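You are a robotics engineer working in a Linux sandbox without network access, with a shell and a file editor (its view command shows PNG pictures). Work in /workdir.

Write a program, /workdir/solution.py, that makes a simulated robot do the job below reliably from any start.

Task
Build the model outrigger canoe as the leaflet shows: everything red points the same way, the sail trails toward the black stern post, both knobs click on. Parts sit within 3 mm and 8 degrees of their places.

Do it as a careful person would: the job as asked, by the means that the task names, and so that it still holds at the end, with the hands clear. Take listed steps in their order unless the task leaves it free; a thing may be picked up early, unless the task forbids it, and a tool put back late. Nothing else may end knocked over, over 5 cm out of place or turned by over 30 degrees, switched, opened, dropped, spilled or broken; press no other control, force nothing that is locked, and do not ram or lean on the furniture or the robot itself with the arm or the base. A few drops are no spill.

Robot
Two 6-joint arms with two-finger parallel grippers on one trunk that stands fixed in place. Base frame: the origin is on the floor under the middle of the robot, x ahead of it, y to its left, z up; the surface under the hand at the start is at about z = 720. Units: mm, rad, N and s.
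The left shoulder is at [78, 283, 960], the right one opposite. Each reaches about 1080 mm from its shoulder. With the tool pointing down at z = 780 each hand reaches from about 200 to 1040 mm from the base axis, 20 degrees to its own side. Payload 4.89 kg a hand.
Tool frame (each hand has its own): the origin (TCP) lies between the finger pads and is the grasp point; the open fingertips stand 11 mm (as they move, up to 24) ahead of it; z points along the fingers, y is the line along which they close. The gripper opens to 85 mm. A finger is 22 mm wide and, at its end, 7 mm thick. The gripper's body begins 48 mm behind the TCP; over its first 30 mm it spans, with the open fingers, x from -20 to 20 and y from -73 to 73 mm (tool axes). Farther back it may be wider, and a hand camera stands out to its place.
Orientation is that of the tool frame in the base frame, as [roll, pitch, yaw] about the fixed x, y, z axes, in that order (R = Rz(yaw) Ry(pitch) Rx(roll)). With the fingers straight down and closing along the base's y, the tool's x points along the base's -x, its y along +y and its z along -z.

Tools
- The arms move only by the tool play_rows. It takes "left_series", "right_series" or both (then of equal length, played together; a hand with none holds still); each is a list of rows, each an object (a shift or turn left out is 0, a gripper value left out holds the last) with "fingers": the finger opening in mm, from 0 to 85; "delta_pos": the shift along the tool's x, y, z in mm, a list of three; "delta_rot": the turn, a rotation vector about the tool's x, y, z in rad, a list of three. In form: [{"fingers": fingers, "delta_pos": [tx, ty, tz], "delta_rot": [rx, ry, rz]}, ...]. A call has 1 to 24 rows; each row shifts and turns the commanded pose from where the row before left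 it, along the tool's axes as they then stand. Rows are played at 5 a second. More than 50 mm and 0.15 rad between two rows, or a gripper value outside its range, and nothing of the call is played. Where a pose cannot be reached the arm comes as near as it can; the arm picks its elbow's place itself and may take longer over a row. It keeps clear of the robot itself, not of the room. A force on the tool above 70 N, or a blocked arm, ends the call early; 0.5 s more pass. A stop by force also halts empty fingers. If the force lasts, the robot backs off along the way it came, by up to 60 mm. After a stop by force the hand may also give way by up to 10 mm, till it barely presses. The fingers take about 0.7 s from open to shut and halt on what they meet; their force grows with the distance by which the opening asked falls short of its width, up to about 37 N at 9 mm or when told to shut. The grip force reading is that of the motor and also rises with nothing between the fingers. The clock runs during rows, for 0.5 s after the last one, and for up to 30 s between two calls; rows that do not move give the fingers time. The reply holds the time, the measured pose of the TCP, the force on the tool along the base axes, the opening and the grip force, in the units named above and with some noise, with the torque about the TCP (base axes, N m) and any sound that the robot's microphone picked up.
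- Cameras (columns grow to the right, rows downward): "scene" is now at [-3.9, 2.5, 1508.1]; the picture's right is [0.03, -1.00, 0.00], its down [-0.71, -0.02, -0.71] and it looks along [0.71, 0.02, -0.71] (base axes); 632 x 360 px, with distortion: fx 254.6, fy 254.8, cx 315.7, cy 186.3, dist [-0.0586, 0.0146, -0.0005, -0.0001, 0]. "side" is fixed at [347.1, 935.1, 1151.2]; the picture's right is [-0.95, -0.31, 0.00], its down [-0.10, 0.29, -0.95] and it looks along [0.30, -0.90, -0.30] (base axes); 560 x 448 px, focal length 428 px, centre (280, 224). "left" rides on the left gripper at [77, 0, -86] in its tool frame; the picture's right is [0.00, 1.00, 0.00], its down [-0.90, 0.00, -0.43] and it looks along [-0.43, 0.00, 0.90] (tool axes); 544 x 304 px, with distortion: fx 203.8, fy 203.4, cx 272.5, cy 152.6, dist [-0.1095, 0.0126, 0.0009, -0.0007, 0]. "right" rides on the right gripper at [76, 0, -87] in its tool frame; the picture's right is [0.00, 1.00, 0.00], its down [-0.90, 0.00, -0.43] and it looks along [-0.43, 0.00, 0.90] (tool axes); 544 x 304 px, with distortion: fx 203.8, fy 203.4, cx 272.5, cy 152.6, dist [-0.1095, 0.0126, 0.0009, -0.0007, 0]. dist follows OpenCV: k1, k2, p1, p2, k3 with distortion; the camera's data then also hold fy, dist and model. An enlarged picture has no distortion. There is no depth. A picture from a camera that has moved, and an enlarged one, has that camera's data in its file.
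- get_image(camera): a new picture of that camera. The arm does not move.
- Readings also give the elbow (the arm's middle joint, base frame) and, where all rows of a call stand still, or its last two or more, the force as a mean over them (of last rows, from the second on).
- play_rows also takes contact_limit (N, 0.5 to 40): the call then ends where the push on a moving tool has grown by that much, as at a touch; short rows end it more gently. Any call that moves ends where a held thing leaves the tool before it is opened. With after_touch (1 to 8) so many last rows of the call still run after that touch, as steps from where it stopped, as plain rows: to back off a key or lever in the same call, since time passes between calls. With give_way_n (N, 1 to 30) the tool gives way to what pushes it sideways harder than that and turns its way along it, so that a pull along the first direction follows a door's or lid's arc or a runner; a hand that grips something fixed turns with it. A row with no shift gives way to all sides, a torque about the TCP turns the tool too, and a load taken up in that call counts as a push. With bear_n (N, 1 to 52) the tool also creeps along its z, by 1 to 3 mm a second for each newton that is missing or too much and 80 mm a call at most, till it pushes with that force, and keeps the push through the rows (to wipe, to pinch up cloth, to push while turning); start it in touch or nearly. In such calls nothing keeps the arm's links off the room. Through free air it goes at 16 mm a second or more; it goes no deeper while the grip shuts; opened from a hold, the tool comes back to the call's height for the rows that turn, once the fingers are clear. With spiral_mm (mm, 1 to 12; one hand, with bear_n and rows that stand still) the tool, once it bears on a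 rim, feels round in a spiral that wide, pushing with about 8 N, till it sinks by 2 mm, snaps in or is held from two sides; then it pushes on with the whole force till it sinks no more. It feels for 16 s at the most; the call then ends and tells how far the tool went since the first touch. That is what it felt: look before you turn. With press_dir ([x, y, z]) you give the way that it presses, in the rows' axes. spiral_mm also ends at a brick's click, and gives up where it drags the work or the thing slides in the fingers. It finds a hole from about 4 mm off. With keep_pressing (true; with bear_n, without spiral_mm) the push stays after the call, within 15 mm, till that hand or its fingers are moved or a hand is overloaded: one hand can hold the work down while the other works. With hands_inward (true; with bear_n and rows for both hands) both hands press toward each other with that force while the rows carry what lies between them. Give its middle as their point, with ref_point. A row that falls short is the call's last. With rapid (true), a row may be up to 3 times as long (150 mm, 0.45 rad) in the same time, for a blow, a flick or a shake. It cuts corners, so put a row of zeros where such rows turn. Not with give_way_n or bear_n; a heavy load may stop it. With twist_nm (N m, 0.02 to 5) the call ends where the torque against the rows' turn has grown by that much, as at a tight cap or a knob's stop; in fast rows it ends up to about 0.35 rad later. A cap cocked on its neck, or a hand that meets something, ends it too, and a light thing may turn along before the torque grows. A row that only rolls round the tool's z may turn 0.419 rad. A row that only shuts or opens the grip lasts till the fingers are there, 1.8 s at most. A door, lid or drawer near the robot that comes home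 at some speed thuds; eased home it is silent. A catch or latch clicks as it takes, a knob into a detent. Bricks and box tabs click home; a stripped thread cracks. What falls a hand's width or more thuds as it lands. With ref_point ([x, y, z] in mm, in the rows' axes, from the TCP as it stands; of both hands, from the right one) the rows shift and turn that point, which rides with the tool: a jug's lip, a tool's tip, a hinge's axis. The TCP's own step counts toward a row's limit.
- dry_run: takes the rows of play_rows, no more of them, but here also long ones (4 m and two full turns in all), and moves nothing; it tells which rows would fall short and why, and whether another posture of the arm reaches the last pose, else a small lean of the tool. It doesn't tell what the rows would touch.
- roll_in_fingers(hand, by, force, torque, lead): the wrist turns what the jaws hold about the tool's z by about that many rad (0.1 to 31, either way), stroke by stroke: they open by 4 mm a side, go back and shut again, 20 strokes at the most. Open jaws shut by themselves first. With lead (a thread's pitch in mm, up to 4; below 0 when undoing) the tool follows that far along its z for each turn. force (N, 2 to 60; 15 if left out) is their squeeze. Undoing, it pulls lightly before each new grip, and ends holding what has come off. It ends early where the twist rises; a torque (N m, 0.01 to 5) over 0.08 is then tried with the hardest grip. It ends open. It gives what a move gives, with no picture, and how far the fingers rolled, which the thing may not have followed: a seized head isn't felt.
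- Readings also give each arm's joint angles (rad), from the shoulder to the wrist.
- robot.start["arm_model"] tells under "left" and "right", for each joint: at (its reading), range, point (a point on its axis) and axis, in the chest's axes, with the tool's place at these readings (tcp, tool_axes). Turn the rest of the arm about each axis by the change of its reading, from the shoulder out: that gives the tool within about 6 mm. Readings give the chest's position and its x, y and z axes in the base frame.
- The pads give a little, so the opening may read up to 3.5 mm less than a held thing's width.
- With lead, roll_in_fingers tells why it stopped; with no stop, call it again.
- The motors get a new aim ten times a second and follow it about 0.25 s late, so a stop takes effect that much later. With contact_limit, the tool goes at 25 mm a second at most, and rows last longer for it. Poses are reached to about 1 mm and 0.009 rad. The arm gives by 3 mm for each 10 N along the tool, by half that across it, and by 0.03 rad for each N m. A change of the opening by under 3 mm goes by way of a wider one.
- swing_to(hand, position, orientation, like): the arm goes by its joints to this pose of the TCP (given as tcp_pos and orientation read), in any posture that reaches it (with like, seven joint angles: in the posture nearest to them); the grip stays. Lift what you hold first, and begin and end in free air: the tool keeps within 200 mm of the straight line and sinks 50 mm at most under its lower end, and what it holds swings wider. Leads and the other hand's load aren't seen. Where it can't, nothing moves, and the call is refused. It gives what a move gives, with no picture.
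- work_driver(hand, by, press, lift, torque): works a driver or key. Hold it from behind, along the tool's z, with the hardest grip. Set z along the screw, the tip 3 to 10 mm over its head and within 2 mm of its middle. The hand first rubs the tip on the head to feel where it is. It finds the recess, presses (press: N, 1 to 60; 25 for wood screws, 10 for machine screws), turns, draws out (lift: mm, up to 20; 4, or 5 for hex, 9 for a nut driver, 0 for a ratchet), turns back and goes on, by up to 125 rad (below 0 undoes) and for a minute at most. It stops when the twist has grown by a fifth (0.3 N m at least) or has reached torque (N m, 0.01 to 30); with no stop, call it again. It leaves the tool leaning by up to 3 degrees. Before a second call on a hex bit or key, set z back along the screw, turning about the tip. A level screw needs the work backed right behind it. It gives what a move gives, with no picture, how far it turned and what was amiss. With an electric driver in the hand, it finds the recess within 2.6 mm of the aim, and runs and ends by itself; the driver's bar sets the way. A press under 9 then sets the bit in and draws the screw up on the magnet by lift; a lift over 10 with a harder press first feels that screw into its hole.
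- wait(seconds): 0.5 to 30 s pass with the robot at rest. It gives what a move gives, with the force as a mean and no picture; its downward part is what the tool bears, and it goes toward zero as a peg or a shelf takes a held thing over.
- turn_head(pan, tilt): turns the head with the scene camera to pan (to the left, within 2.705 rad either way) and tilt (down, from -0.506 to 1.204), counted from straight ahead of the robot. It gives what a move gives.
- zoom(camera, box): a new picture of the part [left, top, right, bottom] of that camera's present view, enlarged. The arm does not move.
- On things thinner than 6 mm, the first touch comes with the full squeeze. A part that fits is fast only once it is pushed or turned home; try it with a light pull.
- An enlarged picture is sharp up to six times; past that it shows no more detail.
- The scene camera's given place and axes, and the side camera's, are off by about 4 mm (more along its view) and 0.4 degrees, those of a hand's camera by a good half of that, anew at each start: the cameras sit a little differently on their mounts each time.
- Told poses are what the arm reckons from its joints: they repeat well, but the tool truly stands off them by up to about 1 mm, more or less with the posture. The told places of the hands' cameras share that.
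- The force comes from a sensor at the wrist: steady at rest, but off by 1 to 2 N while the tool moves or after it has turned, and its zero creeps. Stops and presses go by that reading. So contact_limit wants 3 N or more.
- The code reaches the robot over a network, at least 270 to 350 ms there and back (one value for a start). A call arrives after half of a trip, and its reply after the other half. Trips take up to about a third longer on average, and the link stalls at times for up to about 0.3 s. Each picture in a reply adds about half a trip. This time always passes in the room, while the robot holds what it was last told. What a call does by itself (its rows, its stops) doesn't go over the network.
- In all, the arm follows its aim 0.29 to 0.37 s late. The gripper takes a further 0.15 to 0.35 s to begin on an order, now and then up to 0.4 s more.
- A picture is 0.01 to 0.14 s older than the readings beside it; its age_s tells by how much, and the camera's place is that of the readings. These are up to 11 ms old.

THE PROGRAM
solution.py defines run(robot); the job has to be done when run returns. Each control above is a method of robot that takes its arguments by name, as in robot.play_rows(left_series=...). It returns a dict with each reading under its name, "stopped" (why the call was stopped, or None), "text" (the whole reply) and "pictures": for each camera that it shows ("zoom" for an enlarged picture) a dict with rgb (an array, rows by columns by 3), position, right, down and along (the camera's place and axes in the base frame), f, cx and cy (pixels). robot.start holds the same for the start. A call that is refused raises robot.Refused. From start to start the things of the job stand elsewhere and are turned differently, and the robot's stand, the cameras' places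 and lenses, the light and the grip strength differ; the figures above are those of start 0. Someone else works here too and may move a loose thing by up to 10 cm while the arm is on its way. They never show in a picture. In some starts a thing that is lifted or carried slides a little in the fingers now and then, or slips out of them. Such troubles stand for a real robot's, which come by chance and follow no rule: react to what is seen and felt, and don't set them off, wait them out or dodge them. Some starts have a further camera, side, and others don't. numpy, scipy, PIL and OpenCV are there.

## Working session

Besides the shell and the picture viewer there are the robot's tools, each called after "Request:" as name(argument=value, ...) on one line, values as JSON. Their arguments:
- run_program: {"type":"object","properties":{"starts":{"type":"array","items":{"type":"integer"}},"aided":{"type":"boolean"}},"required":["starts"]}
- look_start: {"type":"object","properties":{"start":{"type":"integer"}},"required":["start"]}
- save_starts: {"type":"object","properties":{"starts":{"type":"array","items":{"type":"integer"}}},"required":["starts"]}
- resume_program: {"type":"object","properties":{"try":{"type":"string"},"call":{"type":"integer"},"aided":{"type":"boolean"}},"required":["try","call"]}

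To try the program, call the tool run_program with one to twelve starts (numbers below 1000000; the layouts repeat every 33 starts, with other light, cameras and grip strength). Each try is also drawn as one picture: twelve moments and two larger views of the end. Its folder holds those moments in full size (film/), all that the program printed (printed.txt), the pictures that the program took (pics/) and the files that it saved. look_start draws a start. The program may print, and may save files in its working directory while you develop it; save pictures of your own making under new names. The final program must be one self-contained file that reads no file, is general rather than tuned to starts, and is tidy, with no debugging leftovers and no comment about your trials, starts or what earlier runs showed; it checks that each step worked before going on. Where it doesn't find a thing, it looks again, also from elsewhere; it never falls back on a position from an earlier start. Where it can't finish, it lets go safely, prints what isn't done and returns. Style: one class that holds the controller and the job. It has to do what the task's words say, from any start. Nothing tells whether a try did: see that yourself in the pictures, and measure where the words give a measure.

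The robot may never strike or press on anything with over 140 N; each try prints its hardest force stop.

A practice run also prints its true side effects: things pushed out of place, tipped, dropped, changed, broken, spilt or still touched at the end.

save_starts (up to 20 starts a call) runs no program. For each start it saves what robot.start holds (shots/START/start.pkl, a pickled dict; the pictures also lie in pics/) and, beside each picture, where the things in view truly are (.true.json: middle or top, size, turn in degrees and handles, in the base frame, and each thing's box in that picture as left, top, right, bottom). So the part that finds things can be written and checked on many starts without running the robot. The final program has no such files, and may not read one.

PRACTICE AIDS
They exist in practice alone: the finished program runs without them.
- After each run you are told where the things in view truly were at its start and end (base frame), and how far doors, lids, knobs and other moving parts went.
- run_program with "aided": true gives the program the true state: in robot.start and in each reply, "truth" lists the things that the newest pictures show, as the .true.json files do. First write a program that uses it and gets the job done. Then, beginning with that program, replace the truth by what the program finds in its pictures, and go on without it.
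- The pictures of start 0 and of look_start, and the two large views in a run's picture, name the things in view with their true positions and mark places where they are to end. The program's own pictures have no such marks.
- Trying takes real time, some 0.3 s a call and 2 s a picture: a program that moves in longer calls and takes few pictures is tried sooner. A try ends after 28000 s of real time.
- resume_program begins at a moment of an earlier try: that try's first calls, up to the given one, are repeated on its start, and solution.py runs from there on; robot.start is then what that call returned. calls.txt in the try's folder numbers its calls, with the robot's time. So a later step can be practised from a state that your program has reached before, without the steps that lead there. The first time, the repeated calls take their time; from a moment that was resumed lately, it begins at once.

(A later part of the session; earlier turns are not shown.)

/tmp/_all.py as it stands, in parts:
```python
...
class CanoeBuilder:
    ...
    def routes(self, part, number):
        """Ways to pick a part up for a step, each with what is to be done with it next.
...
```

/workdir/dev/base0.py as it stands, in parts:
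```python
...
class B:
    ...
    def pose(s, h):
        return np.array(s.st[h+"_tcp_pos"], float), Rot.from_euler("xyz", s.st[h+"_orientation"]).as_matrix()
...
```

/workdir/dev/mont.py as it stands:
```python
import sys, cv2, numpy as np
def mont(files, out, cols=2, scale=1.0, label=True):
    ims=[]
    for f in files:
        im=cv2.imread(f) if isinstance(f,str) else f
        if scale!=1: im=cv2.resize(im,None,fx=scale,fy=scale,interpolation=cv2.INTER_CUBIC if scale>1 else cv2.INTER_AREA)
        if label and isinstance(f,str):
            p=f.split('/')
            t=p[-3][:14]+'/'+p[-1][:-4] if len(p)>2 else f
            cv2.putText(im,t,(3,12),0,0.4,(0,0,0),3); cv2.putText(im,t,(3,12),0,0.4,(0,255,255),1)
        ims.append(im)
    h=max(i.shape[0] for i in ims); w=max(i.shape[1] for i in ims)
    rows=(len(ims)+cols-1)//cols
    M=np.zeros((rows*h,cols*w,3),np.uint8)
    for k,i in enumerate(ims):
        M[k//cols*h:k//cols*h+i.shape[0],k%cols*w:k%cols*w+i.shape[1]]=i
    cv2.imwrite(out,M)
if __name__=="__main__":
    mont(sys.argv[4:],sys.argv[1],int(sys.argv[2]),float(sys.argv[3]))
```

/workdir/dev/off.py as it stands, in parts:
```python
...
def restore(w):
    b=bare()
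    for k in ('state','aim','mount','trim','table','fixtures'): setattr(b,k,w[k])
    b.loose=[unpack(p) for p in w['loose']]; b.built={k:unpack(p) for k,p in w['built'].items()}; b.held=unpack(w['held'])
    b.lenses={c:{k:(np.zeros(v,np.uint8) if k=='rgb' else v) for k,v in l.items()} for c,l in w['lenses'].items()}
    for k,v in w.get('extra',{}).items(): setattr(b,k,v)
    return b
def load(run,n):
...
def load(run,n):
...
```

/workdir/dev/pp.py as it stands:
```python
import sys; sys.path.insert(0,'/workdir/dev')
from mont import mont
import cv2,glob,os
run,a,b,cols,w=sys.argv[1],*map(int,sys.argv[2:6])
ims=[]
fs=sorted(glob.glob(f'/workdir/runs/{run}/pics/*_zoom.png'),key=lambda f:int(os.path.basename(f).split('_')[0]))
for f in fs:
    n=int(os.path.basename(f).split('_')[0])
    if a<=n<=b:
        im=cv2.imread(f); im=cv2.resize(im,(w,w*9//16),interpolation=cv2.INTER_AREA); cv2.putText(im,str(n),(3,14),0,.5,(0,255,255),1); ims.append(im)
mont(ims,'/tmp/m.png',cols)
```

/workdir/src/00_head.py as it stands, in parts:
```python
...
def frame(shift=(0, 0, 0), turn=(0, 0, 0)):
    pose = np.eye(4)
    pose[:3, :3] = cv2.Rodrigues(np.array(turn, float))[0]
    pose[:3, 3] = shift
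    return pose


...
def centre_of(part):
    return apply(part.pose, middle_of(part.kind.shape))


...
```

```bash
cd /workdir && grep -A25 "STEP 7" runs/023_start59/log.txt | grep PICK; cat > /tmp/a.py <<'E'
exec(open('/workdir/dev/off.py').read())
w=pickle.load(open('/workdir/runs/023_start26/v/at181.w','rb'))
w=w.get('world',w)
b=restore(w); b.upset={}; b.trail=[]
seat=[p for p in b.loose if p.kind.name=='seat'][0]
print([(p.kind.name,centre_of(p).round(),round(p.belief,2)) for p in b.loose]); print({k:v[:3,3] for k,v in b.fixtures.items()}, b.table)
P=seat.pose.copy()
for d in ((0,0,0),(0,0,-1),(0,0,-2),(0,0,-3),(3,0,0),(6,0,0),(-3,0,0),(-6,0,0)):
    seat.pose=frame(d)@P
    t=time.time(); r=b.routes(seat,7)
    print(d,[(x.hand,round(x.cost,1),x.width,x.change and x.change.__name__) for x in r],round(time.time()-t,1))
E
OMP_NUM_THREADS=1 python3 /tmp/a.py; python3 dev/pp.py 031_start158 165 200 4 400
```

```text
[187 t=448 c=84] PICK seat right cost 4.6 None w 62 tilt 0 at [ 927.3 -214.4  724.6] b 0.71 err [ 0.3 -0.4  0.6]
[('stern post', array([767., 242., 779.]), np.float64(0.85)), ('sail', array([828., 260., 855.]), np.float64(0.9)), ('prow board', array([1064.,  193.,  727.]), np.float64(0.73)), ('mast', array([658., 260., 778.]), np.float64(0.88)), ('seat', array([ 939., -212.,  725.]), np.float64(0.53))]
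{'hull': array([835.48, -79.84, 720.37]), 'block': array([717.95, 258.32, 720.23]), 'leaflet': array([981.45, -99.26, 720.28]), 'rack': array([ 789.68, -594.71,  720.03])} 720.3733453712346
(0, 0, 0) [('right', np.float64(6.9), np.int64(30), None)] 0.7
(0, 0, -1) [('right', np.float64(6.9), np.int64(30), None)] 0.3
(0, 0, -2) [('right', np.float64(10.5), np.int64(30), None)] 0.3
(0, 0, -3) [('right', np.float64(12.0), np.int64(62), None)] 1.2
(3, 0, 0) [('right', np.float64(6.9), np.int64(30), None)] 0.2
(6, 0, 0) [('right', np.float64(7.0), np.int64(30), None)] 0.2
(-3, 0, 0) [('right', np.float64(6.6), np.int64(62), None)] 0.3
(-6, 0, 0) [('right', np.float64(4.5), np.int64(62), None)] 0.3
```

View /tmp/m.png

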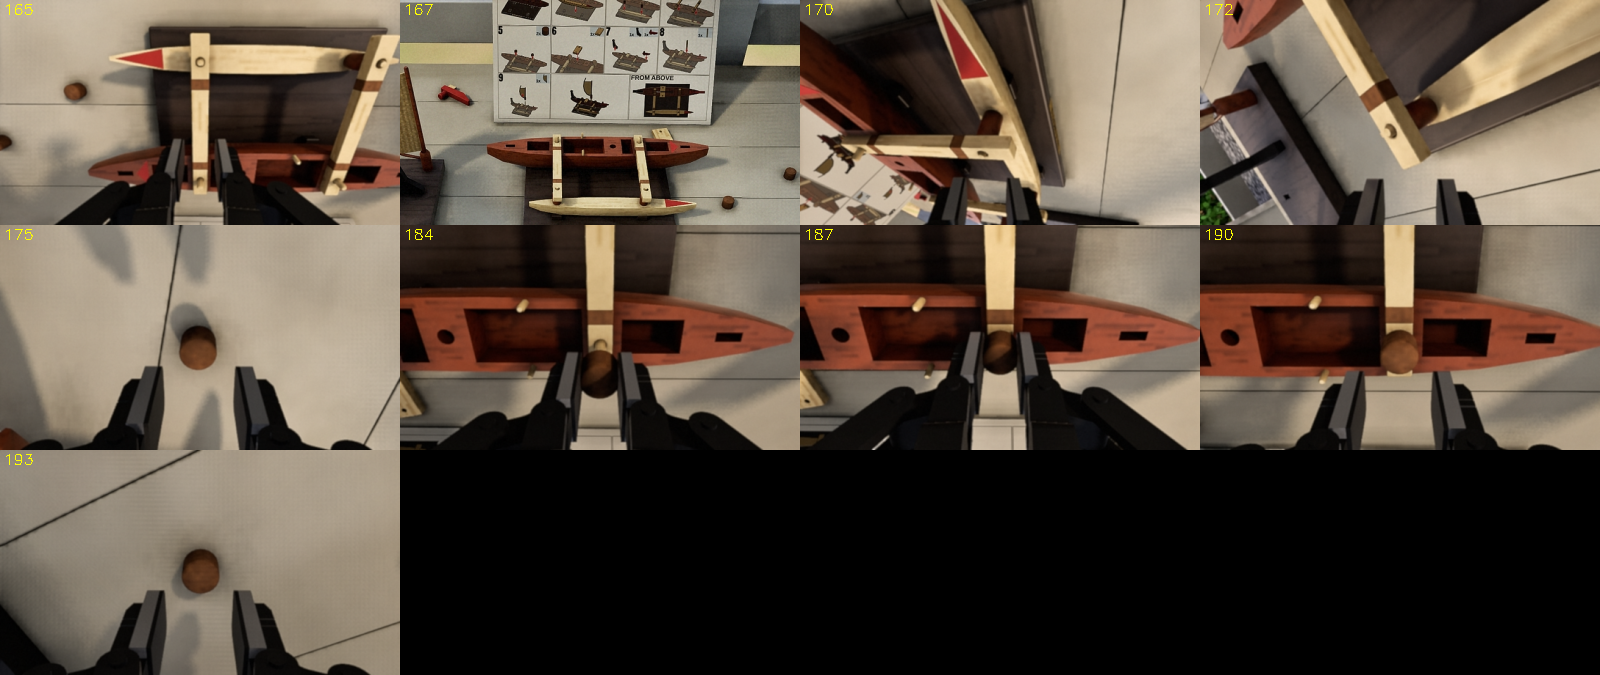

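```bash
cd /workdir && python3 dev/pp.py 031_start158 208 262 5 320; cat dev/dbg.py | head -120; cat dev/t_job.py dev/t_res.py
```

```text
# ================= debugging aids (development builds only)
import pickle, time, os, traceback
cv2.setNumThreads(1)
np.set_printoptions(suppress=True, precision=1, linewidth=200)
NAMES = {'outrigger float': 'float', 'boom knob': 'knob', 'canoe seat': 'seat', 'canoe hull': 'hull', 'parts block': 'block', 'plug rack': 'rack'}
LOG = None
def log(*a):
    global LOG
    LOG = LOG or open('log.txt', 'w')
    print(*a, file=LOG, flush=True)

class Proxy:
    def __init__(s, robot):
        s.r, s.start, s.Refused, s.n = robot, robot.start, robot.Refused, 0
        s.truth = robot.start.get('truth') or []; s.truth0 = s.truth; s.t = 0; s.pic = None
    def __getattr__(s, name):
        def call(**kw):
            if s.t > 1900: raise KeyboardInterrupt
            r = getattr(s.r, name)(**kw); s.n += 1
            s.t = r.get('time_s', s.t)
            if r.get('pictures'):
                s.pic = list(r['pictures'].values())[0]
                s.truth = r.get('truth') or []
            if r.get('stopped') and 'as much as was asked' not in r['stopped']: log(f'  [{s.n}] stopped:', r['stopped'])
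            for k in r:
                if 'sound' in k or 'heard' in k or 'went' in k or 'microphone' in k: log(f'  [{s.n}]', k, r[k])
            if 'reach' in r.get('text', ''): log(f'  [{s.n}] TEXT', r['text'][:300])
            with open('texts.txt', 'a') as f: print(f'--- {s.n} {name}', {k: v for k, v in kw.items() if 'series' not in k}, '\n' + r.get('text', ''), file=f)
            return r
        return call

class Debug(CanoeBuilder):
    def __init__(self, robot):
        super().__init__(Proxy(robot)); os.makedirs('v', exist_ok=True)
    def world(self):
        pack = lambda p: p and {k: (v.name if k == 'kind' else v) for k, v in vars(p).items()}
        return dict(state={k: v for k, v in self.state.items() if k != 'pictures'}, aim=dict(self.aim), mount=dict(self.mount), trim=self.trim, table=self.table, extra=dict(upset=dict(self.upset), trail=list(self.trail), heard=self.heard),
                    fixtures=dict(self.fixtures), loose=[pack(p) for p in self.loose], built={k: pack(p) for k, p in self.built.items()}, held=pack(self.held),
                    lenses={c: {k: (v if k != 'rgb' else v.shape) for k, v in l.items()} for c, l in self.lenses.items()})
    def look(self, camera, *a):
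        view = super().look(camera, *a)
        view.n = self.robot.n
        pic = {k: v for k, v in self.robot.pic.items() if k != 'rgb'}
        pickle.dump(dict(camera=camera, pic=pic, pose=view.pose, world=self.world(), truth=self.robot.truth, truth0=self.robot.truth0,
                         stack=[f.name for f in traceback.extract_stack()[-6:-1]]), open(f'v/{view.n:03d}.pkl', 'wb'))
        return view
    def error(self, name, shape, pose, truth):
        c = apply(pose, middle_of(shape))
        d = [c - t['centre'] for t in truth if NAMES.get(t['name'], t['name']) == name]
        return min(d, key=norm) if d else None
    def report(self, tag, truth=None):
        truth = truth or self.robot.truth0
        log(f'[{self.robot.n}] t={self.robot.t:.0f} cpu={time.process_time():.0f}', tag, 'missing', self.missing())
        for name, pose in self.fixtures.items():
            log('   ', name, pose[:3, 3], np.degrees(turn_of(pose)), 'err', self.error(name, FIXTURES[name], pose, truth))
        for p in self.loose:
            log('   ', p.kind.name, apply(p.pose, middle_of(p.kind.shape)), 'up', p.pose[2, :3], 'b %.2f' % p.belief, 'err', self.error(p.kind.name, p.kind.shape, p.pose, truth))
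    def at(self): return f'[{self.robot.n} t={self.robot.t:.0f} c={time.process_time():.0f}]'
    def diff(self, a, b, ref=None):
        "b relative to a: shift and turn in the hull's axes (or ref's)"
        R = (self.fixtures['hull'] if ref is None else ref)[:3, :3]
        return ('%s %s°' % ((np.round(R.T @ (b[:3, 3] - a[:3, 3]), 1) + 0).tolist(), (np.round(np.degrees(R.T @ turn_of(b @ inv(a))), 1) + 0).tolist())).replace(', ', ',')
    def force(self, hand): return np.round(self.fixtures['hull'][:3, :3].T @ self.state[hand + '_contact_force'], 1).tolist()
    def pick(self, route):
        p = route.part
        log(self.at(), 'PICK', p.kind.name, route.hand, 'cost %.1f' % route.cost, route.change and route.change.__name__, 'w', route.width, 'tilt %.0f' % np.degrees(np.arccos(min(1, -route.tool[2, 2]))),
            'at', apply(p.pose, middle_of(p.kind.shape)), 'b %.2f' % p.belief, 'err', self.error(p.kind.name, p.kind.shape, p.pose, self.robot.truth))
        super().pick(route)
    def grasp(self, hand, kind, tool, grip, width):
        h = super().grasp(hand, kind, tool, grip, width)
        log(self.at(), '  grasped', hand, 'w', self.opening(hand), 'miss', self.diff(tool, self.tool(hand)), 'F', self.force(hand))
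        return h
    def measure_grip(self, view):
        a = self.held_pose(); f = super().measure_grip(view); k = self.held.kind
        log(self.at(), ' hand', self.diff(a, self.held_pose(), self.tool(self.held.hand)), 's%.2f' % f.support, 'w', self.opening(self.held.hand), 'err0', self.error(k.name, k.shape, a, self.robot.truth), 'err', self.error(k.name, k.shape, self.held_pose(), self.robot.truth), self.tt(k.name, a), self.note)
        self.note = ''
        return f
    def tt(self, name, pose):
        T = [t for t in self.robot.truth if NAMES.get(t['name'], t['name']) == name]
        t = min(T, key=lambda t: norm(pose[:3, 3] - t['centre']), default=None)
        return t and 'yaw %d tilt %d' % (t['yaw'], t['tilt'])
    note = ''
    def measure_place(self, view, number):
        a = self.place_of(number); p = super().measure_place(view, number)
        self.note = '| hull %s s%.2f' % (self.diff(a, p).split(' ')[0], self.last.support)
        return p
    def trace_peck(self, place): log('      off', self.diff(place, self.held_pose()), 'F', self.force(self.held.hand))
    def trace_verify(self, view, number, f, place):
        p = self.built[number]
        log(self.at(), '  VERIFY', self.is_home(view, f.pose, place), self.diff(place, f.pose), 'b %.2f seen %.2f' % (f.belief, f.seen), 'goal-truth', self.error(p.kind.name, p.kind.shape, p.pose, self.robot.truth), self.tt(p.kind.name, p.pose), self.note)
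    def trace_trouble(self, t): log(self.at(), 'TROUBLE', t, [f.name for f in traceback.extract_tb(t.__traceback__)][1:])
    def inspect(self, point, *a):
        super().inspect(point, *a); log(self.at(), 'inspected', np.round(point), 'missing', self.missing())
    def checkpoint(self, n):
        pickle.dump(self.world(), open(f'v/at{self.robot.n}.w', 'wb')); log(self.at(), 'STEP', n, STEPS[n][0])
    def resume(self, path):
        w = pickle.load(open(path, 'rb'))
        unpack = lambda p: p and SimpleNamespace(**{k: (KINDS[v] if k == 'kind' else v) for k, v in p.items()})
        for k in ('aim', 'mount', 'trim', 'table', 'fixtures'): setattr(self, k, w[k])
        self.loose = [unpack(p) for p in w['loose']]; self.built = {k: unpack(p) for k, p in w['built'].items()}; self.held = unpack(w['held'])
        self.lenses = {c: {k: (np.zeros(v, np.uint8) if k == 'rgb' else v) for k, v in l.items()} for c, l in w['lenses'].items()}
        self.state = w['state']; vars(self).update(w.get('extra', {}))
    def trace_fixture(self, name, fits): log('    fixture', name, ['%.2f' % f.support for f in fits])
    def trace_mast(self, f, foot): log('      mast', self.diff(foot @ frame(Z * 105), f.pose @ frame(Z * 105)), 's%.2f' % f.support, 'err', self.error('mast', SHAPES['mast'], f.pose, self.robot.truth), 'across s%.2f' % self.last.support)
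    def trace_recognise(self, kind, results): self.results = sorted(results, key=lambda r: -r[0])
    def examine(self, kind, place, part=None):
        self.seen_truth = []; super().examine(kind, place, part); m, P = self.results[0]
        self.robot.truth = self.seen_truth
        log(self.at(), 'EXAMINED', kind.name, 'close' if part else 'wide', np.round(place), 'merits', ['%.2f' % r[0] for r in self.results[:1] + self.results[-1:]], 'at', apply(P, middle_of(kind.shape)), 'up', P[2, :3], 'flat' if self.settle(kind, P) is not P else '',
            'err', self.error(kind.name, kind.shape, P, self.seen_truth), self.tt(kind.name, P))
    seen_truth = []
    def make_view(self, *a):
        self.seen_truth = self.seen_truth[-200:] + list(self.robot.truth); return super().make_view(*a)
    def trace_trim(self, f, miss):
        p = self.built[11]
        log(self.at(), '  TRIM lat %.1f yaw %.1f s%.2f' % (apply(miss, middle_of(p.kind.shape))[1], np.degrees(miss[1, 0]), f.support), 'goal-truth', self.error('sail', p.kind.shape, p.pose, self.robot.truth), self.tt('sail', p.pose), [t['centre'] for t in self.robot.truth if t['name'] == 'sail'], self.note)
TRIES = 5
class Job(Debug):
    def prepare(self):
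        super().prepare(); self.report('prepared'); log('table', self.table)
    def attempt(self, n):
        self.checkpoint(n); return super().attempt(n)
    def look_round(self):
        super().look_round()
        if self.built or self.upset: self.report('looked round', self.robot.truth)
    def click_on(self, *a):
        log(self.at(), 'CLICK_ON'); super().click_on(*a)
    def lay_aside(self):
        log(self.at(), 'LAY_ASIDE'); super().lay_aside()
    def review(self):
        log(self.at(), 'REVIEW'); super().review(); log(self.at(), 'REVIEWED', sorted(self.built))
def run(robot):
    try: Job(robot).work()
    except KeyboardInterrupt: print('TIME CAP')
    except Exception:
        log(traceback.format_exc()); print('CRASHED')
def run(robot):
    def away(path):
        if 'time_s' not in robot.start:
            f = os.path.dirname(path) + '/%03d.pkl' % int(os.path.basename(path)[2:-2])
            if not os.path.exists(f): return 1e9
            a, z = pickle.load(open(f, 'rb'))['pic'], robot.start['pictures']['zoom']
            return norm(np.subtract(a['position'], z['position'])) + abs(a['f'] - z['f']) + abs(a['cx'] - z['cx'])
        s = pickle.load(open(path, 'rb'))['state']
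        return sum(norm(np.subtract(s[h + '_tcp_pos'], robot.start[h + '_tcp_pos'])) + 50 * norm(np.subtract(s[h + '_joint angles'], robot.start[h + '_joint angles'])) for h in SIDE) + abs(s['time_s'] - robot.start['time_s'])
    path, LAST = min(RESUME, key=lambda r: away(r[0])) if len(RESUME) > 1 else RESUME[0]
    b = Job.__new__(Job); b.robot = Proxy(robot); b.random = np.random.default_rng(0); os.makedirs('v', exist_ok=True)
    b.resume(path); tried = []; log(path)
    try:
        while (n := b.next_step()) is not None and n <= LAST and tried.count(n) < 3:
            tried.append(n); b.attempt(n)
        for hand in SIDE: b.succeeds(b.park, hand)
    except KeyboardInterrupt: print('TIME CAP')
    except Exception:
        log(traceback.format_exc()); print('CRASHED')
```

View /tmp/m.png

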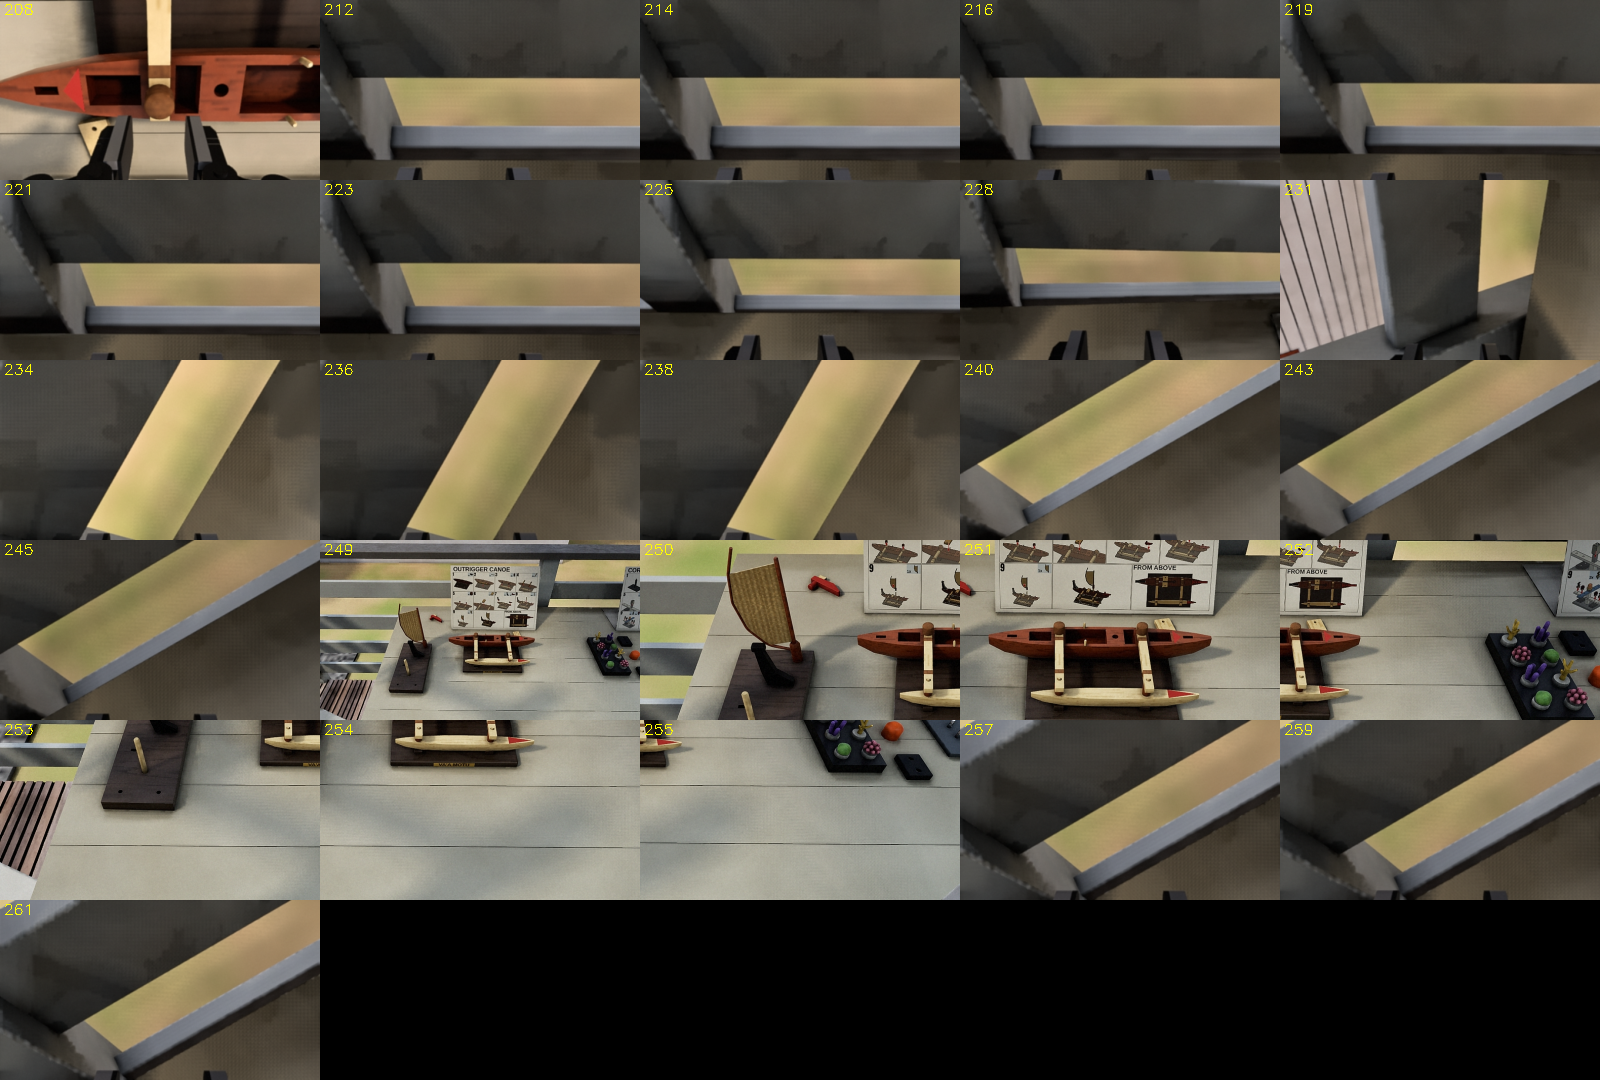

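```bash
cd /workdir && cat > /tmp/a.py <<'E'
import json,glob,numpy as np,cv2
np.set_printoptions(suppress=True,precision=0)
for n in (212,214,216,219,225,228,231,234,240,257):
    d=json.load(open(f'runs/031_start158/pics/{n}_zoom.json'))
    im=cv2.imread(f'runs/031_start158/pics/{n}_zoom.png'); h,w=im.shape[:2]
    def P(u,v):
        r=np.array(d['right'])*(u-d['cx'])/d['f']+np.array(d['down'])*(v-d['cy'])/d['f']+np.array(d['along'])
        p=np.array(d['position']); return p+r*(720-p[2])/r[2]
    print(n,np.array(d['position']),P(w/2,h/2), P(w/2,h*0.88), P(w/2,h*.7))
E
python3 /tmp/a.py; python3 dev/pp.py 031_start158 0 60 5 320; sed -n '/def check(self/,/def discover/p' src/21_find.py
```

```text
212 [1107. -498.  970.] [1242. -506.  720.] [1191. -506.  720.] [1214. -506.  720.]
214 [1107. -498.  970.] [1242. -506.  720.] [1191. -506.  720.] [1214. -506.  720.]
216 [1108. -499.  970.] [1242. -507.  720.] [1191. -506.  720.] [1214. -506.  720.]
219 [1087. -505. 1008.] [1245. -504.  720.] [1186. -504.  720.] [1213. -504.  720.]
225 [1088. -507.  980.] [1239. -515.  720.] [1163. -515.  720.] [1197. -515.  720.]
228 [1099. -465.  979.] [1228. -536.  720.] [1154. -528.  720.] [1187. -532.  720.]
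231 [1043. -585.  920.] [1346. -443.  720.] [1352. -323.  720.] [1349. -385.  720.]
234 [1052. -509.  923.] [1238. -510.  720.] [1208. -472.  720.] [1222. -489.  720.]
240 [1069. -534.  967.] [1205. -539.  720.] [1161. -516.  720.] [1181. -527.  720.]
257 [1096. -504.  985.] [1243. -501.  720.] [1195. -477.  720.] [1217. -488.  720.]
    def check(self, view, shape, pose, spread, others, pivot=None):
        """Fits a shape, and adds how much of it is in sight and how well edges and colours agree."""
        found = self.fit([view], shape, pose, spread, others, pivot)
        found.seen, found.belief = 0.0, 0.0
        pixels, depth, colour, _ = self.cover(view, shape, found.pose)
        shown = (((pixels > 0) & (pixels < view.size - 1)).all(1)
                 & (self.trace(view, pixels, [*others, *view.blinds])[0] > depth - 1))
        if found.count and shown.any():
            column, row = np.rint(pixels[shown]).astype(int).T
            votes, colour = self.votes(view)[row, column], colour[shown]
            agreement = min(1.0, 0.3 + 1.4 * votes[np.arange(len(votes)), np.minimum(colour, DARK) - 1].mean())
            if (colour == RED).sum() > 3:
                agreement *= min(1.0, 0.5 + 1.5 * votes[colour == RED, 1:3].sum(1).mean())
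            agreement *= max(0.5, 1 - 4 * (votes[:, 1] * (colour == PALE)).mean())
            found.seen, found.belief = shown.mean(), found.support * agreement
        return found

    def check_lying(self, view, kind, pose, others):
        """Checks a part on its support; the float also end for end."""
        middle, spread = frame(apply(pose, middle_of(kind.shape))), (2.5, 2.5, 0.3, 0.008, 0.008, 0.05)
        fits = [self.check(view, kind.shape, middle @ spin @ inv(middle) @ pose, spread, others)
                for spin in spins(2 if kind.name == "float" else 1)]
        return max(fits, key=lambda found: found.belief)

    def is_vacant(self, kind, pose):
        """Whether nothing known stands where this part would."""
        balls = part_balls(kind.name)
        cores = apply(pose, np.r_[balls[:, :3], [middle_of(kind.shape)]])[:, None]
        inside = gap_to_bodies(cores, [2], self.bodies(), np.ones(len(cores))) < 0
        return inside.mean() < 0.35 and not inside[-1]

    def ground_under(self, point):
        """The height of the table, stand or block under a point."""
        for name, slab in (("hull", HULL[1]), ("block", BLOCK[0])):
            if name in self.fixtures:
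                local = apply(inv(self.fixtures[name]), point)[:2]
                if (local > slab.low[:2]).all() and (local < slab.high[:2]).all():
                    return self.table + slab.high[2]
        return self.table

    def blobs(self, view, mask, least):
        """The thickest places of the patches in a mask that cover over least mm2, largest first."""
        count, labels, stats, _ = cv2.connectedComponentsWithStats(mask.astype(np.uint8))
        thickness = cv2.distanceTransform(np.pad(mask, 1).astype(np.uint8), cv2.DIST_L2, 3)[1:-1, 1:-1]
        cores = np.reshape(ndimage.maximum_position(thickness, labels, range(count)), (-1, 2))[1:, ::-1]
        places = self.on_level(view, cores, self.table + 12)
        areas = stats[1:, 4] * (norm(places - view.pose[:3, 3], axis=1) / view.f) ** 2
        return [places[i] for i in np.argsort(-areas) if areas[i] > least]

    def explained(self, view):
        """The pixels that show a known thing or lie outside the work area."""
        rows, columns = np.mgrid[1:view.size[1]:3, 1:view.size[0]:3]
        pixels = np.c_[columns.ravel(), rows.ravel()].astype(float)
        colour = self.trace(view, pixels, self.bodies() + self.keep_out() + view.blinds)[1]
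        spots = apply(inv(self.fixtures["hull"]), self.on_level(view, pixels, self.table))[:, :2]
        outside = ((spots < WORK_AREA[0]) | (spots > WORK_AREA[1])).any(1)
        mask = (outside | (colour != TABLE)).reshape(rows.shape).astype(np.uint8)
        bare = (~outside & (colour == DARK)).reshape(rows.shape).astype(np.uint8)
        return [cv2.resize(layer, tuple(view.size)) for layer in (mask - bare, mask)]

    def discover(self, view, names):
```

View /tmp/m.png

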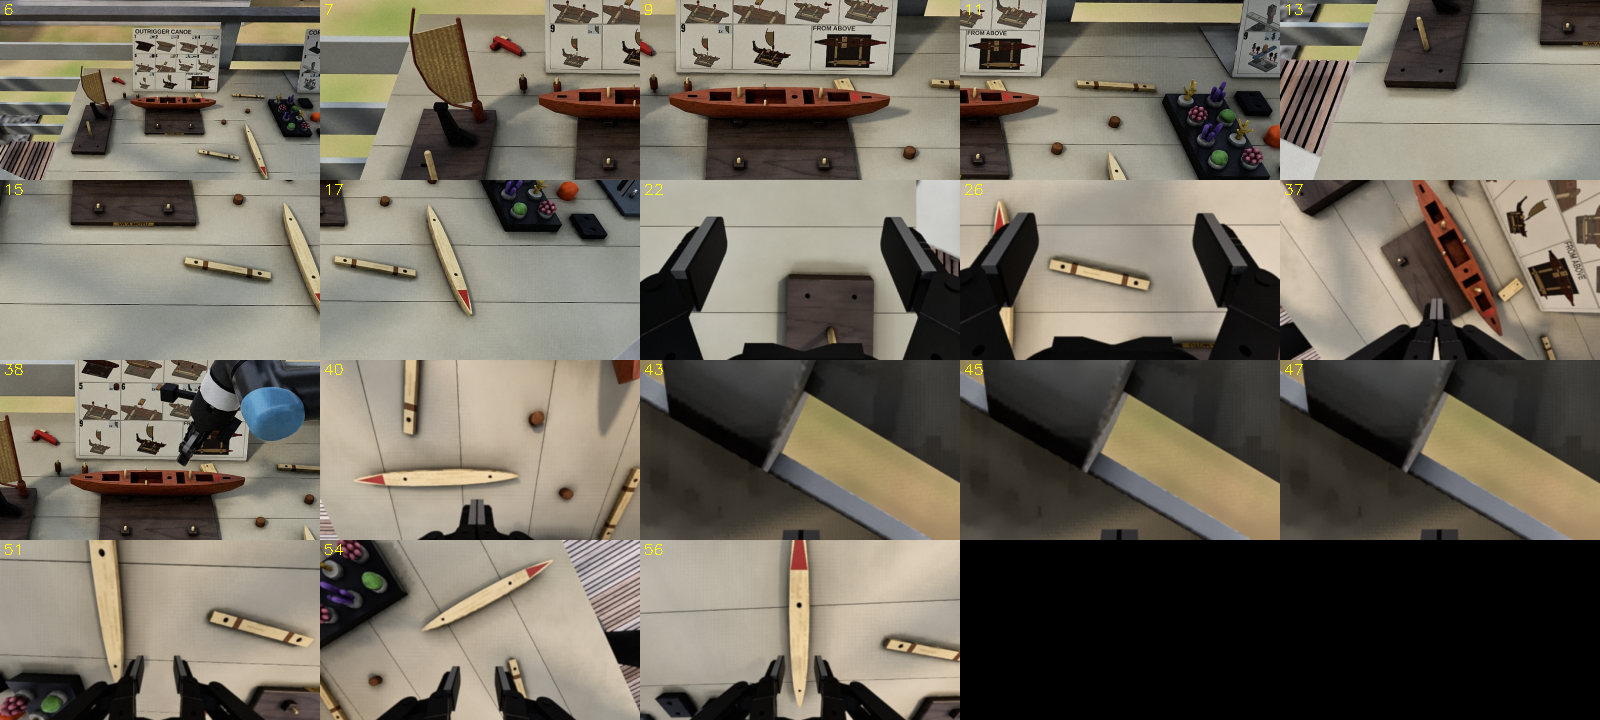

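```bash
cd /workdir && cat dev/ed.py; grep -n "WORK_AREA\|is_vacant" src/*.py; grep -n "STEP\|TROUBLE\|EXAMINED\|INJECT" runs/030_start132/log.txt | cut -c1-230 | head -40; grep -n "STEP\|TROUBLE\|EXAMINED\|INJECT" runs/030_start141/log.txt | cut -c1-230 | head -30
```

```text
import re,glob
def _which(test):
    fs=[f for f in sorted(glob.glob('/workdir/src/*.py')) if test(open(f).read())]; assert len(fs)==1,fs; return fs[0]
def sub(a,b,f=None):
    f=f or _which(lambda s:a in s); s=open(f).read(); assert s.count(a)==1,(f,a,s.count(a)); open(f,'w').write(s.replace(a,b))
def method(name,new,f=None):
    pat=r'^    def %s\(.*?(?=^    (?:def |@|# ---)|^\ndef |\Z)'%name
    f=f or _which(lambda s:re.search(pat,s,re.S|re.M)); s=open(f).read(); m=re.search(pat,s,re.S|re.M)
    new=new.strip('\n')
    open(f,'w').write(s[:m.start()]+(new+('\n\n' if m.end()<len(s) else '\n') if new else '')+s[m.end():])
src/00_head.py:209:WORK_AREA = np.array([(-478, -430), (560, 352)])
src/21_find.py:124:    def is_vacant(self, kind, pose):
src/21_find.py:155:        outside = ((spots < WORK_AREA[0]) | (spots > WORK_AREA[1])).any(1)
src/21_find.py:195:                if found.belief > max(0.45, best / merit) and found.seen > 0.6 and self.is_vacant(kind, found.pose):
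src/21_find.py:230:                if found.seen > 0.6 and found.belief > 0.36 and self.is_vacant(KINDS[name], frame(Z * 6) @ found.pose):
src/21_find.py:236:        self.loose += [part for part in doubtful if self.is_vacant(part.kind, frame(Z * 3) @ part.pose)]
src/21_find.py:383:        spots = apply(self.fixtures["hull"], list(product(*map(range, *WORK_AREA, (30, 30)), [8])))
src/22_examine.py:118:        self.loose += [other for other in doubtful if self.is_vacant(other.kind, frame(Z * 3) @ other.pose)]
32:[46 t=148 c=48] STEP 0 float
40:[63 t=187 c=50] STEP 1 strut
48:[81 t=229 c=54] STEP 2 strut
56:[97 t=266 c=56] STEP 3 boom
64:[113 t=302 c=59] STEP 4 boom
68:[123 t=328 c=59] TROUBLE the boom has slipped ['build', 'insert', 'holding']
101:[148 t=382 c=94] EXAMINED boom wide [ 928. -233.  745.] merits ['0.63', '0.43'] at [882.3 -81.7 727.4] up [-0.7 -0.   0.7]  err [ 0.3  1.3 -0.6] yaw 32 tilt 136
102:[154 t=405 c=104] EXAMINED boom close [882. -82. 727.] merits ['0.64', '0.33'] at [882.9 -82.7 728.1] up [ 0.7  0.  -0.7]  err [0.9 0.3 0.1] yaw 32 tilt 136
110:[158 t=427 c=106] STEP 4 boom
111:[165 t=456 c=133] EXAMINED boom close [883. -83. 728.] merits ['0.66', '0.39'] at [883.4 -82.8 727.8] up [-0.7 -0.  -0.7]  err [ 1.4  0.2 -0.2] yaw 32 tilt 136
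112:[171 t=496 c=160] EXAMINED boom close [883. -83. 728.] merits ['0.66', '0.40'] at [883.4 -82.9 728.3] up [-0.7  0.   0.7]  err [1.4 0.1 0.3] yaw 32 tilt 136
113:[177 t=535 c=188] EXAMINED boom close [883. -83. 728.] merits ['0.64', '0.39'] at [883.3 -82.7 728.2] up [-0.7  0.   0.7]  err [1.3 0.3 0.2] yaw 32 tilt 136
114:[183 t=576 c=215] EXAMINED boom close [883. -83. 728.] merits ['0.61', '0.32'] at [883.1 -82.8 728.7] up [0.7 0.  0.7]  err [1.1 0.2 0.7] yaw 32 tilt 136
115:[189 t=613 c=236] EXAMINED boom close [883. -83. 729.] merits ['0.66', '0.32'] at [883.  -82.1 729. ] up [-0.7 -0.   0.7]  err [1.  0.9 1. ] yaw 32 tilt 136
116:[189 t=613 c=246] TROUBLE no grip reaches the boom ['build', 'approach']
134:[205 t=671 c=275] EXAMINED boom close [885. -82. 729.] merits ['0.67', '0.40'] at [883.2 -82.4 727.9] up [-0.7 -0.  -0.7]  err [ 1.2  0.6 -0.1] yaw 32 tilt 136
142:[209 t=697 c=277] STEP 4 boom
143:[216 t=724 c=302] EXAMINED boom close [883. -82. 728.] merits ['0.65', '0.40'] at [883.4 -82.6 728.3] up [-0.7 -0.  -0.7]  err [1.4 0.4 0.3] yaw 32 tilt 136
144:[222 t=763 c=329] EXAMINED boom close [883. -83. 728.] merits ['0.64', '0.39'] at [883.3 -82.5 728.3] up [-0.7 -0.  -0.7]  err [1.3 0.5 0.3] yaw 32 tilt 136
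145:[228 t=802 c=355] EXAMINED boom close [883. -83. 728.] merits ['0.65', '0.31'] at [882.9 -82.2 728.5] up [-0.7 -0.   0.7]  err [0.9 0.8 0.5] yaw 32 tilt 136
146:[234 t=843 c=381] EXAMINED boom close [883. -82. 729.] merits ['0.66', '0.36'] at [883.5 -82.6 728.2] up [-0.7 -0.   0.7]  err [1.5 0.4 0.2] yaw 32 tilt 136
147:[240 t=882 c=405] EXAMINED boom close [883. -83. 728.] merits ['0.70', '0.35'] at [883.  -82.1 728.7] up [0.7 0.  0.7]  err [1.  0.9 0.7] yaw 32 tilt 136
148:[240 t=882 c=414] TROUBLE no grip reaches the boom ['build', 'approach']
166:[257 t=945 c=446] EXAMINED boom close [885. -82. 729.] merits ['0.68', '0.35'] at [883.  -82.9 728.1] up [-0.7  0.   0.7]  err [1.  0.1 0.1] yaw 32 tilt 136
174:[261 t=972 c=448] STEP 4 boom
175:[268 t=1004 c=475] EXAMINED boom close [883. -83. 728.] merits ['0.67', '0.30'] at [882.9 -82.6 727.7] up [ 0.7 -0.  -0.7]  err [ 0.9  0.4 -0.3] yaw 32 tilt 136
176:[274 t=1042 c=500] EXAMINED boom close [883. -83. 728.] merits ['0.67', '0.40'] at [883.1 -82.4 728.3] up [-0.7  0.   0.7]  err [1.1 0.6 0.3] yaw 32 tilt 136
177:[280 t=1080 c=528] EXAMINED boom close [883. -82. 728.] merits ['0.69', '0.41'] at [883.  -82.5 728.1] up [-0.7  0.   0.7]  err [1.  0.5 0.1] yaw 32 tilt 136
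178:[286 t=1121 c=553] EXAMINED boom close [883. -82. 728.] merits ['0.67', '0.37'] at [883.4 -82.6 728.3] up [0.7 0.  0.7]  err [1.4 0.4 0.3] yaw 32 tilt 136
179:[292 t=1157 c=575] EXAMINED boom close [883. -83. 728.] merits ['0.67', '0.37'] at [883.1 -82.5 728.3] up [ 0.7 -0.   0.7]  err [1.1 0.5 0.3] yaw 32 tilt 136
180:[292 t=1157 c=583] TROUBLE no grip reaches the boom ['build', 'approach']
198:[308 t=1216 c=608] EXAMINED boom close [885. -82. 728.] merits ['0.67', '0.39'] at [883.  -82.6 727.8] up [-0.7  0.   0.7]  err [ 1.   0.4 -0.2] yaw 32 tilt 136
206:[312 t=1239 c=609] STEP 4 boom
207:[319 t=1266 c=633] EXAMINED boom close [883. -83. 728.] merits ['0.65', '0.40'] at [883.3 -82.5 728.1] up [-0.7  0.   0.7]  err [1.3 0.5 0.1] yaw 32 tilt 136
208:[325 t=1303 c=656] EXAMINED boom close [883. -83. 728.] merits ['0.64', '0.38'] at [883.3 -82.8 728.2] up [ 0.7  0.  -0.7]  err [1.3 0.2 0.2] yaw 32 tilt 136
209:[331 t=1336 c=678] EXAMINED boom close [883. -83. 728.] merits ['0.66', '0.40'] at [883.4 -82.6 728.1] up [-0.7  0.   0.7]  err [1.4 0.4 0.1] yaw 32 tilt 136
210:[337 t=1370 c=697] EXAMINED boom close [883. -83. 728.] merits ['0.67', '0.36'] at [883.5 -82.4 728.2] up [0.7 0.  0.7]  err [1.5 0.6 0.2] yaw 32 tilt 136
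211:[343 t=1403 c=718] EXAMINED boom close [883. -82. 728.] merits ['0.68', '0.39'] at [883.  -82.4 728. ] up [-0.7 -0.   0.7]  err [1.  0.6 0. ] yaw 32 tilt 136
212:[343 t=1403 c=726] TROUBLE no grip reaches the boom ['build', 'approach']
230:[359 t=1459 c=749] EXAMINED boom close [886. -82. 728.] merits ['0.69', '0.40'] at [883.  -82.6 727.7] up [-0.7  0.   0.7]  err [ 1.   0.4 -0.3] yaw 32 tilt 136
25:[26 t=84 c=42] STEP 0 float
33:[43 t=119 c=44] STEP 1 strut
41:[60 t=155 c=50] STEP 2 strut
45:[70 t=185 c=53] TROUBLE the strut has slipped ['build', 'insert', 'holding']
82:[95 t=250 c=102] EXAMINED strut wide [908. 255. 745.] merits ['-0.03', '-0.30'] at [809.8 327.3 790.1] up [-0.3  0.1  0.9]  err [ 74.8 202.3   8.1] yaw 63 tilt 122
83:[101 t=274 c=113] EXAMINED strut wide [620.  90. 745.] merits ['0.07', '-0.09'] at [727.8  56.3 792.6] up [-1.   0.   0.2]  err [ -7.2 -68.7  10.6] yaw 63 tilt 122
92:[125 t=357 c=125] TROUBLE no camera can be brought to look there ['inspect', 'inspect', 'peer']
113:[185 t=533 c=167] EXAMINED strut wide [756. 149. 745.] merits ['0.11', '0.07'] at [744.7 114.7 796. ] up [0.2 0.4 0.9]  err [  9.7 -10.3  14. ] yaw 63 tilt 122
114:[191 t=550 c=174] EXAMINED strut wide [616. 149. 745.] merits ['0.19', '0.16'] at [729.3 123.8 789.8] up [0.6 0.8 0.2]  err [-5.7 -1.2  7.8] yaw 63 tilt 122
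115:[197 t=568 c=184] EXAMINED strut close [729. 124. 790.] merits ['0.18', '0.12'] at [727.9 123.9 788.6] up [ 0.8  0.6 -0.2]  err [-7.1 -1.1  6.6] yaw 63 tilt 122
116:[205 t=597 c=196] EXAMINED strut wide [ 756. -111.  745.] merits ['0.08', '-0.02'] at [746.1  15.8 798.6] up [ 0.1  0.  -1. ]  err [  11.1 -109.2   16.6] yaw 63 tilt 122
117:[211 t=624 c=204] EXAMINED strut wide [ 616. -111.  745.] merits ['0.00', '-0.07'] at [612.2 -12.8 771.1] up [0.5 0.1 0.9]  err [-7.8 37.2 -5.9] yaw -124 tilt 0
118:[218 t=646 c=215] EXAMINED strut wide [628. 382. 745.] merits ['-0.15', '-0.35'] at [502.7 426.8 731.4] up [ 0.7  0.4 -0.6]  err [-232.3  301.8  -50.6] yaw 63 tilt 122
119:[224 t=672 c=225] EXAMINED strut wide [787. 363. 745.] merits ['0.08', '-0.18'] at [810.6 321.4 756.2] up [-0. -0. -1.]  err [ 75.6 196.4 -25.8] yaw 63 tilt 122
120:[230 t=692 c=237] EXAMINED strut wide [843. 103. 745.] merits ['-0.01', '-0.13'] at [736.2  67.  791.9] up [ 0.9 -0.1 -0.3]  err [  1.2 -58.    9.9] yaw 63 tilt 122
121:[237 t=720 c=244] EXAMINED strut wide [ 830. -117.  745.] merits ['0.05', '-0.02'] at [ 861.4 -142.3  779.6] up [-1.   0.1 -0.3]  err [241.4 -92.3   2.6] yaw -124 tilt 0
122:[237 t=720 c=244] TROUBLE no strut is to be seen ['find']
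127:[239 t=731 c=245] STEP 2 strut
146:[254 t=771 c=275] EXAMINED strut wide [908. 255. 745.] merits ['0.15', '-0.15'] at [752.9 135.9 800.5] up [-0.9 -0.1  0.4]  err [17.9 10.9 18.5] yaw 63 tilt 122
147:[260 t=796 c=288] EXAMINED strut close [753. 136. 800.] merits ['0.16', '-0.04'] at [736.  122.2 791.2] up [ 0.9 -0.4  0. ]  err [ 1.  -2.8  9.2] yaw 63 tilt 122
148:[266 t=821 c=298] EXAMINED strut wide [620.  90. 745.] merits ['0.07', '-0.06'] at [722.1  23.6 790.4] up [ 0.9 -0.4  0.2]  err [ -12.9 -101.4    8.4] yaw 63 tilt 122
159:[291 t=908 c=315] TROUBLE no camera can be brought to look there ['inspect', 'inspect', 'peer']
177:[342 t=1072 c=360] EXAMINED strut wide [756. 149. 745.] merits ['0.22', '-0.11'] at [739.  123.4 787.2] up [-1.   0.   0.3]  err [ 4.  -1.6  5.2] yaw 63 tilt 122
178:[349 t=1098 c=375] EXAMINED strut close [739. 123. 787.] merits ['0.25', '-0.11'] at [734.9 124.7 782.3] up [-0.9  0.   0.5]  err [-0.1 -0.3  0.3] yaw 63 tilt 122
180:[357 t=1140 c=385] TROUBLE the fingers did not get hold of the strut ['build', 'pick', 'pick', 'pick', 'grasp', 'grasp']
217:[382 t=1203 c=429] EXAMINED strut wide [736. 144. 745.] merits ['0.03', '-0.04'] at [722.9  42.8 798.1] up [-0.1 -0.5 -0.9]  err [-12.1 -80.2  17.1] yaw 16 tilt 120
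218:[388 t=1227 c=440] EXAMINED strut wide [621.  89. 745.] merits ['0.08', '-0.07'] at [724.9  55.4 793.5] up [-0.8  0.5 -0. ]  err [-10.1 -67.6  12.5] yaw 16 tilt 120
230:[416 t=1322 c=454] TROUBLE no camera can be brought to look there ['inspect', 'inspect', 'peer']
246:[461 t=1453 c=483] EXAMINED strut wide [756. 149. 745.] merits ['0.16', '-0.13'] at [741.6 123.5 788.1] up [1.  0.1 0.1]  err [6.6 0.5 7.1] yaw 16 tilt 120
247:[467 t=1472 c=493] EXAMINED strut close [742. 124. 788.] merits ['0.14', '0.12'] at [736.4 121.2 795.7] up [-1.  -0.1 -0.2]  err [ 1.4 -1.8 14.7] yaw 16 tilt 120
```

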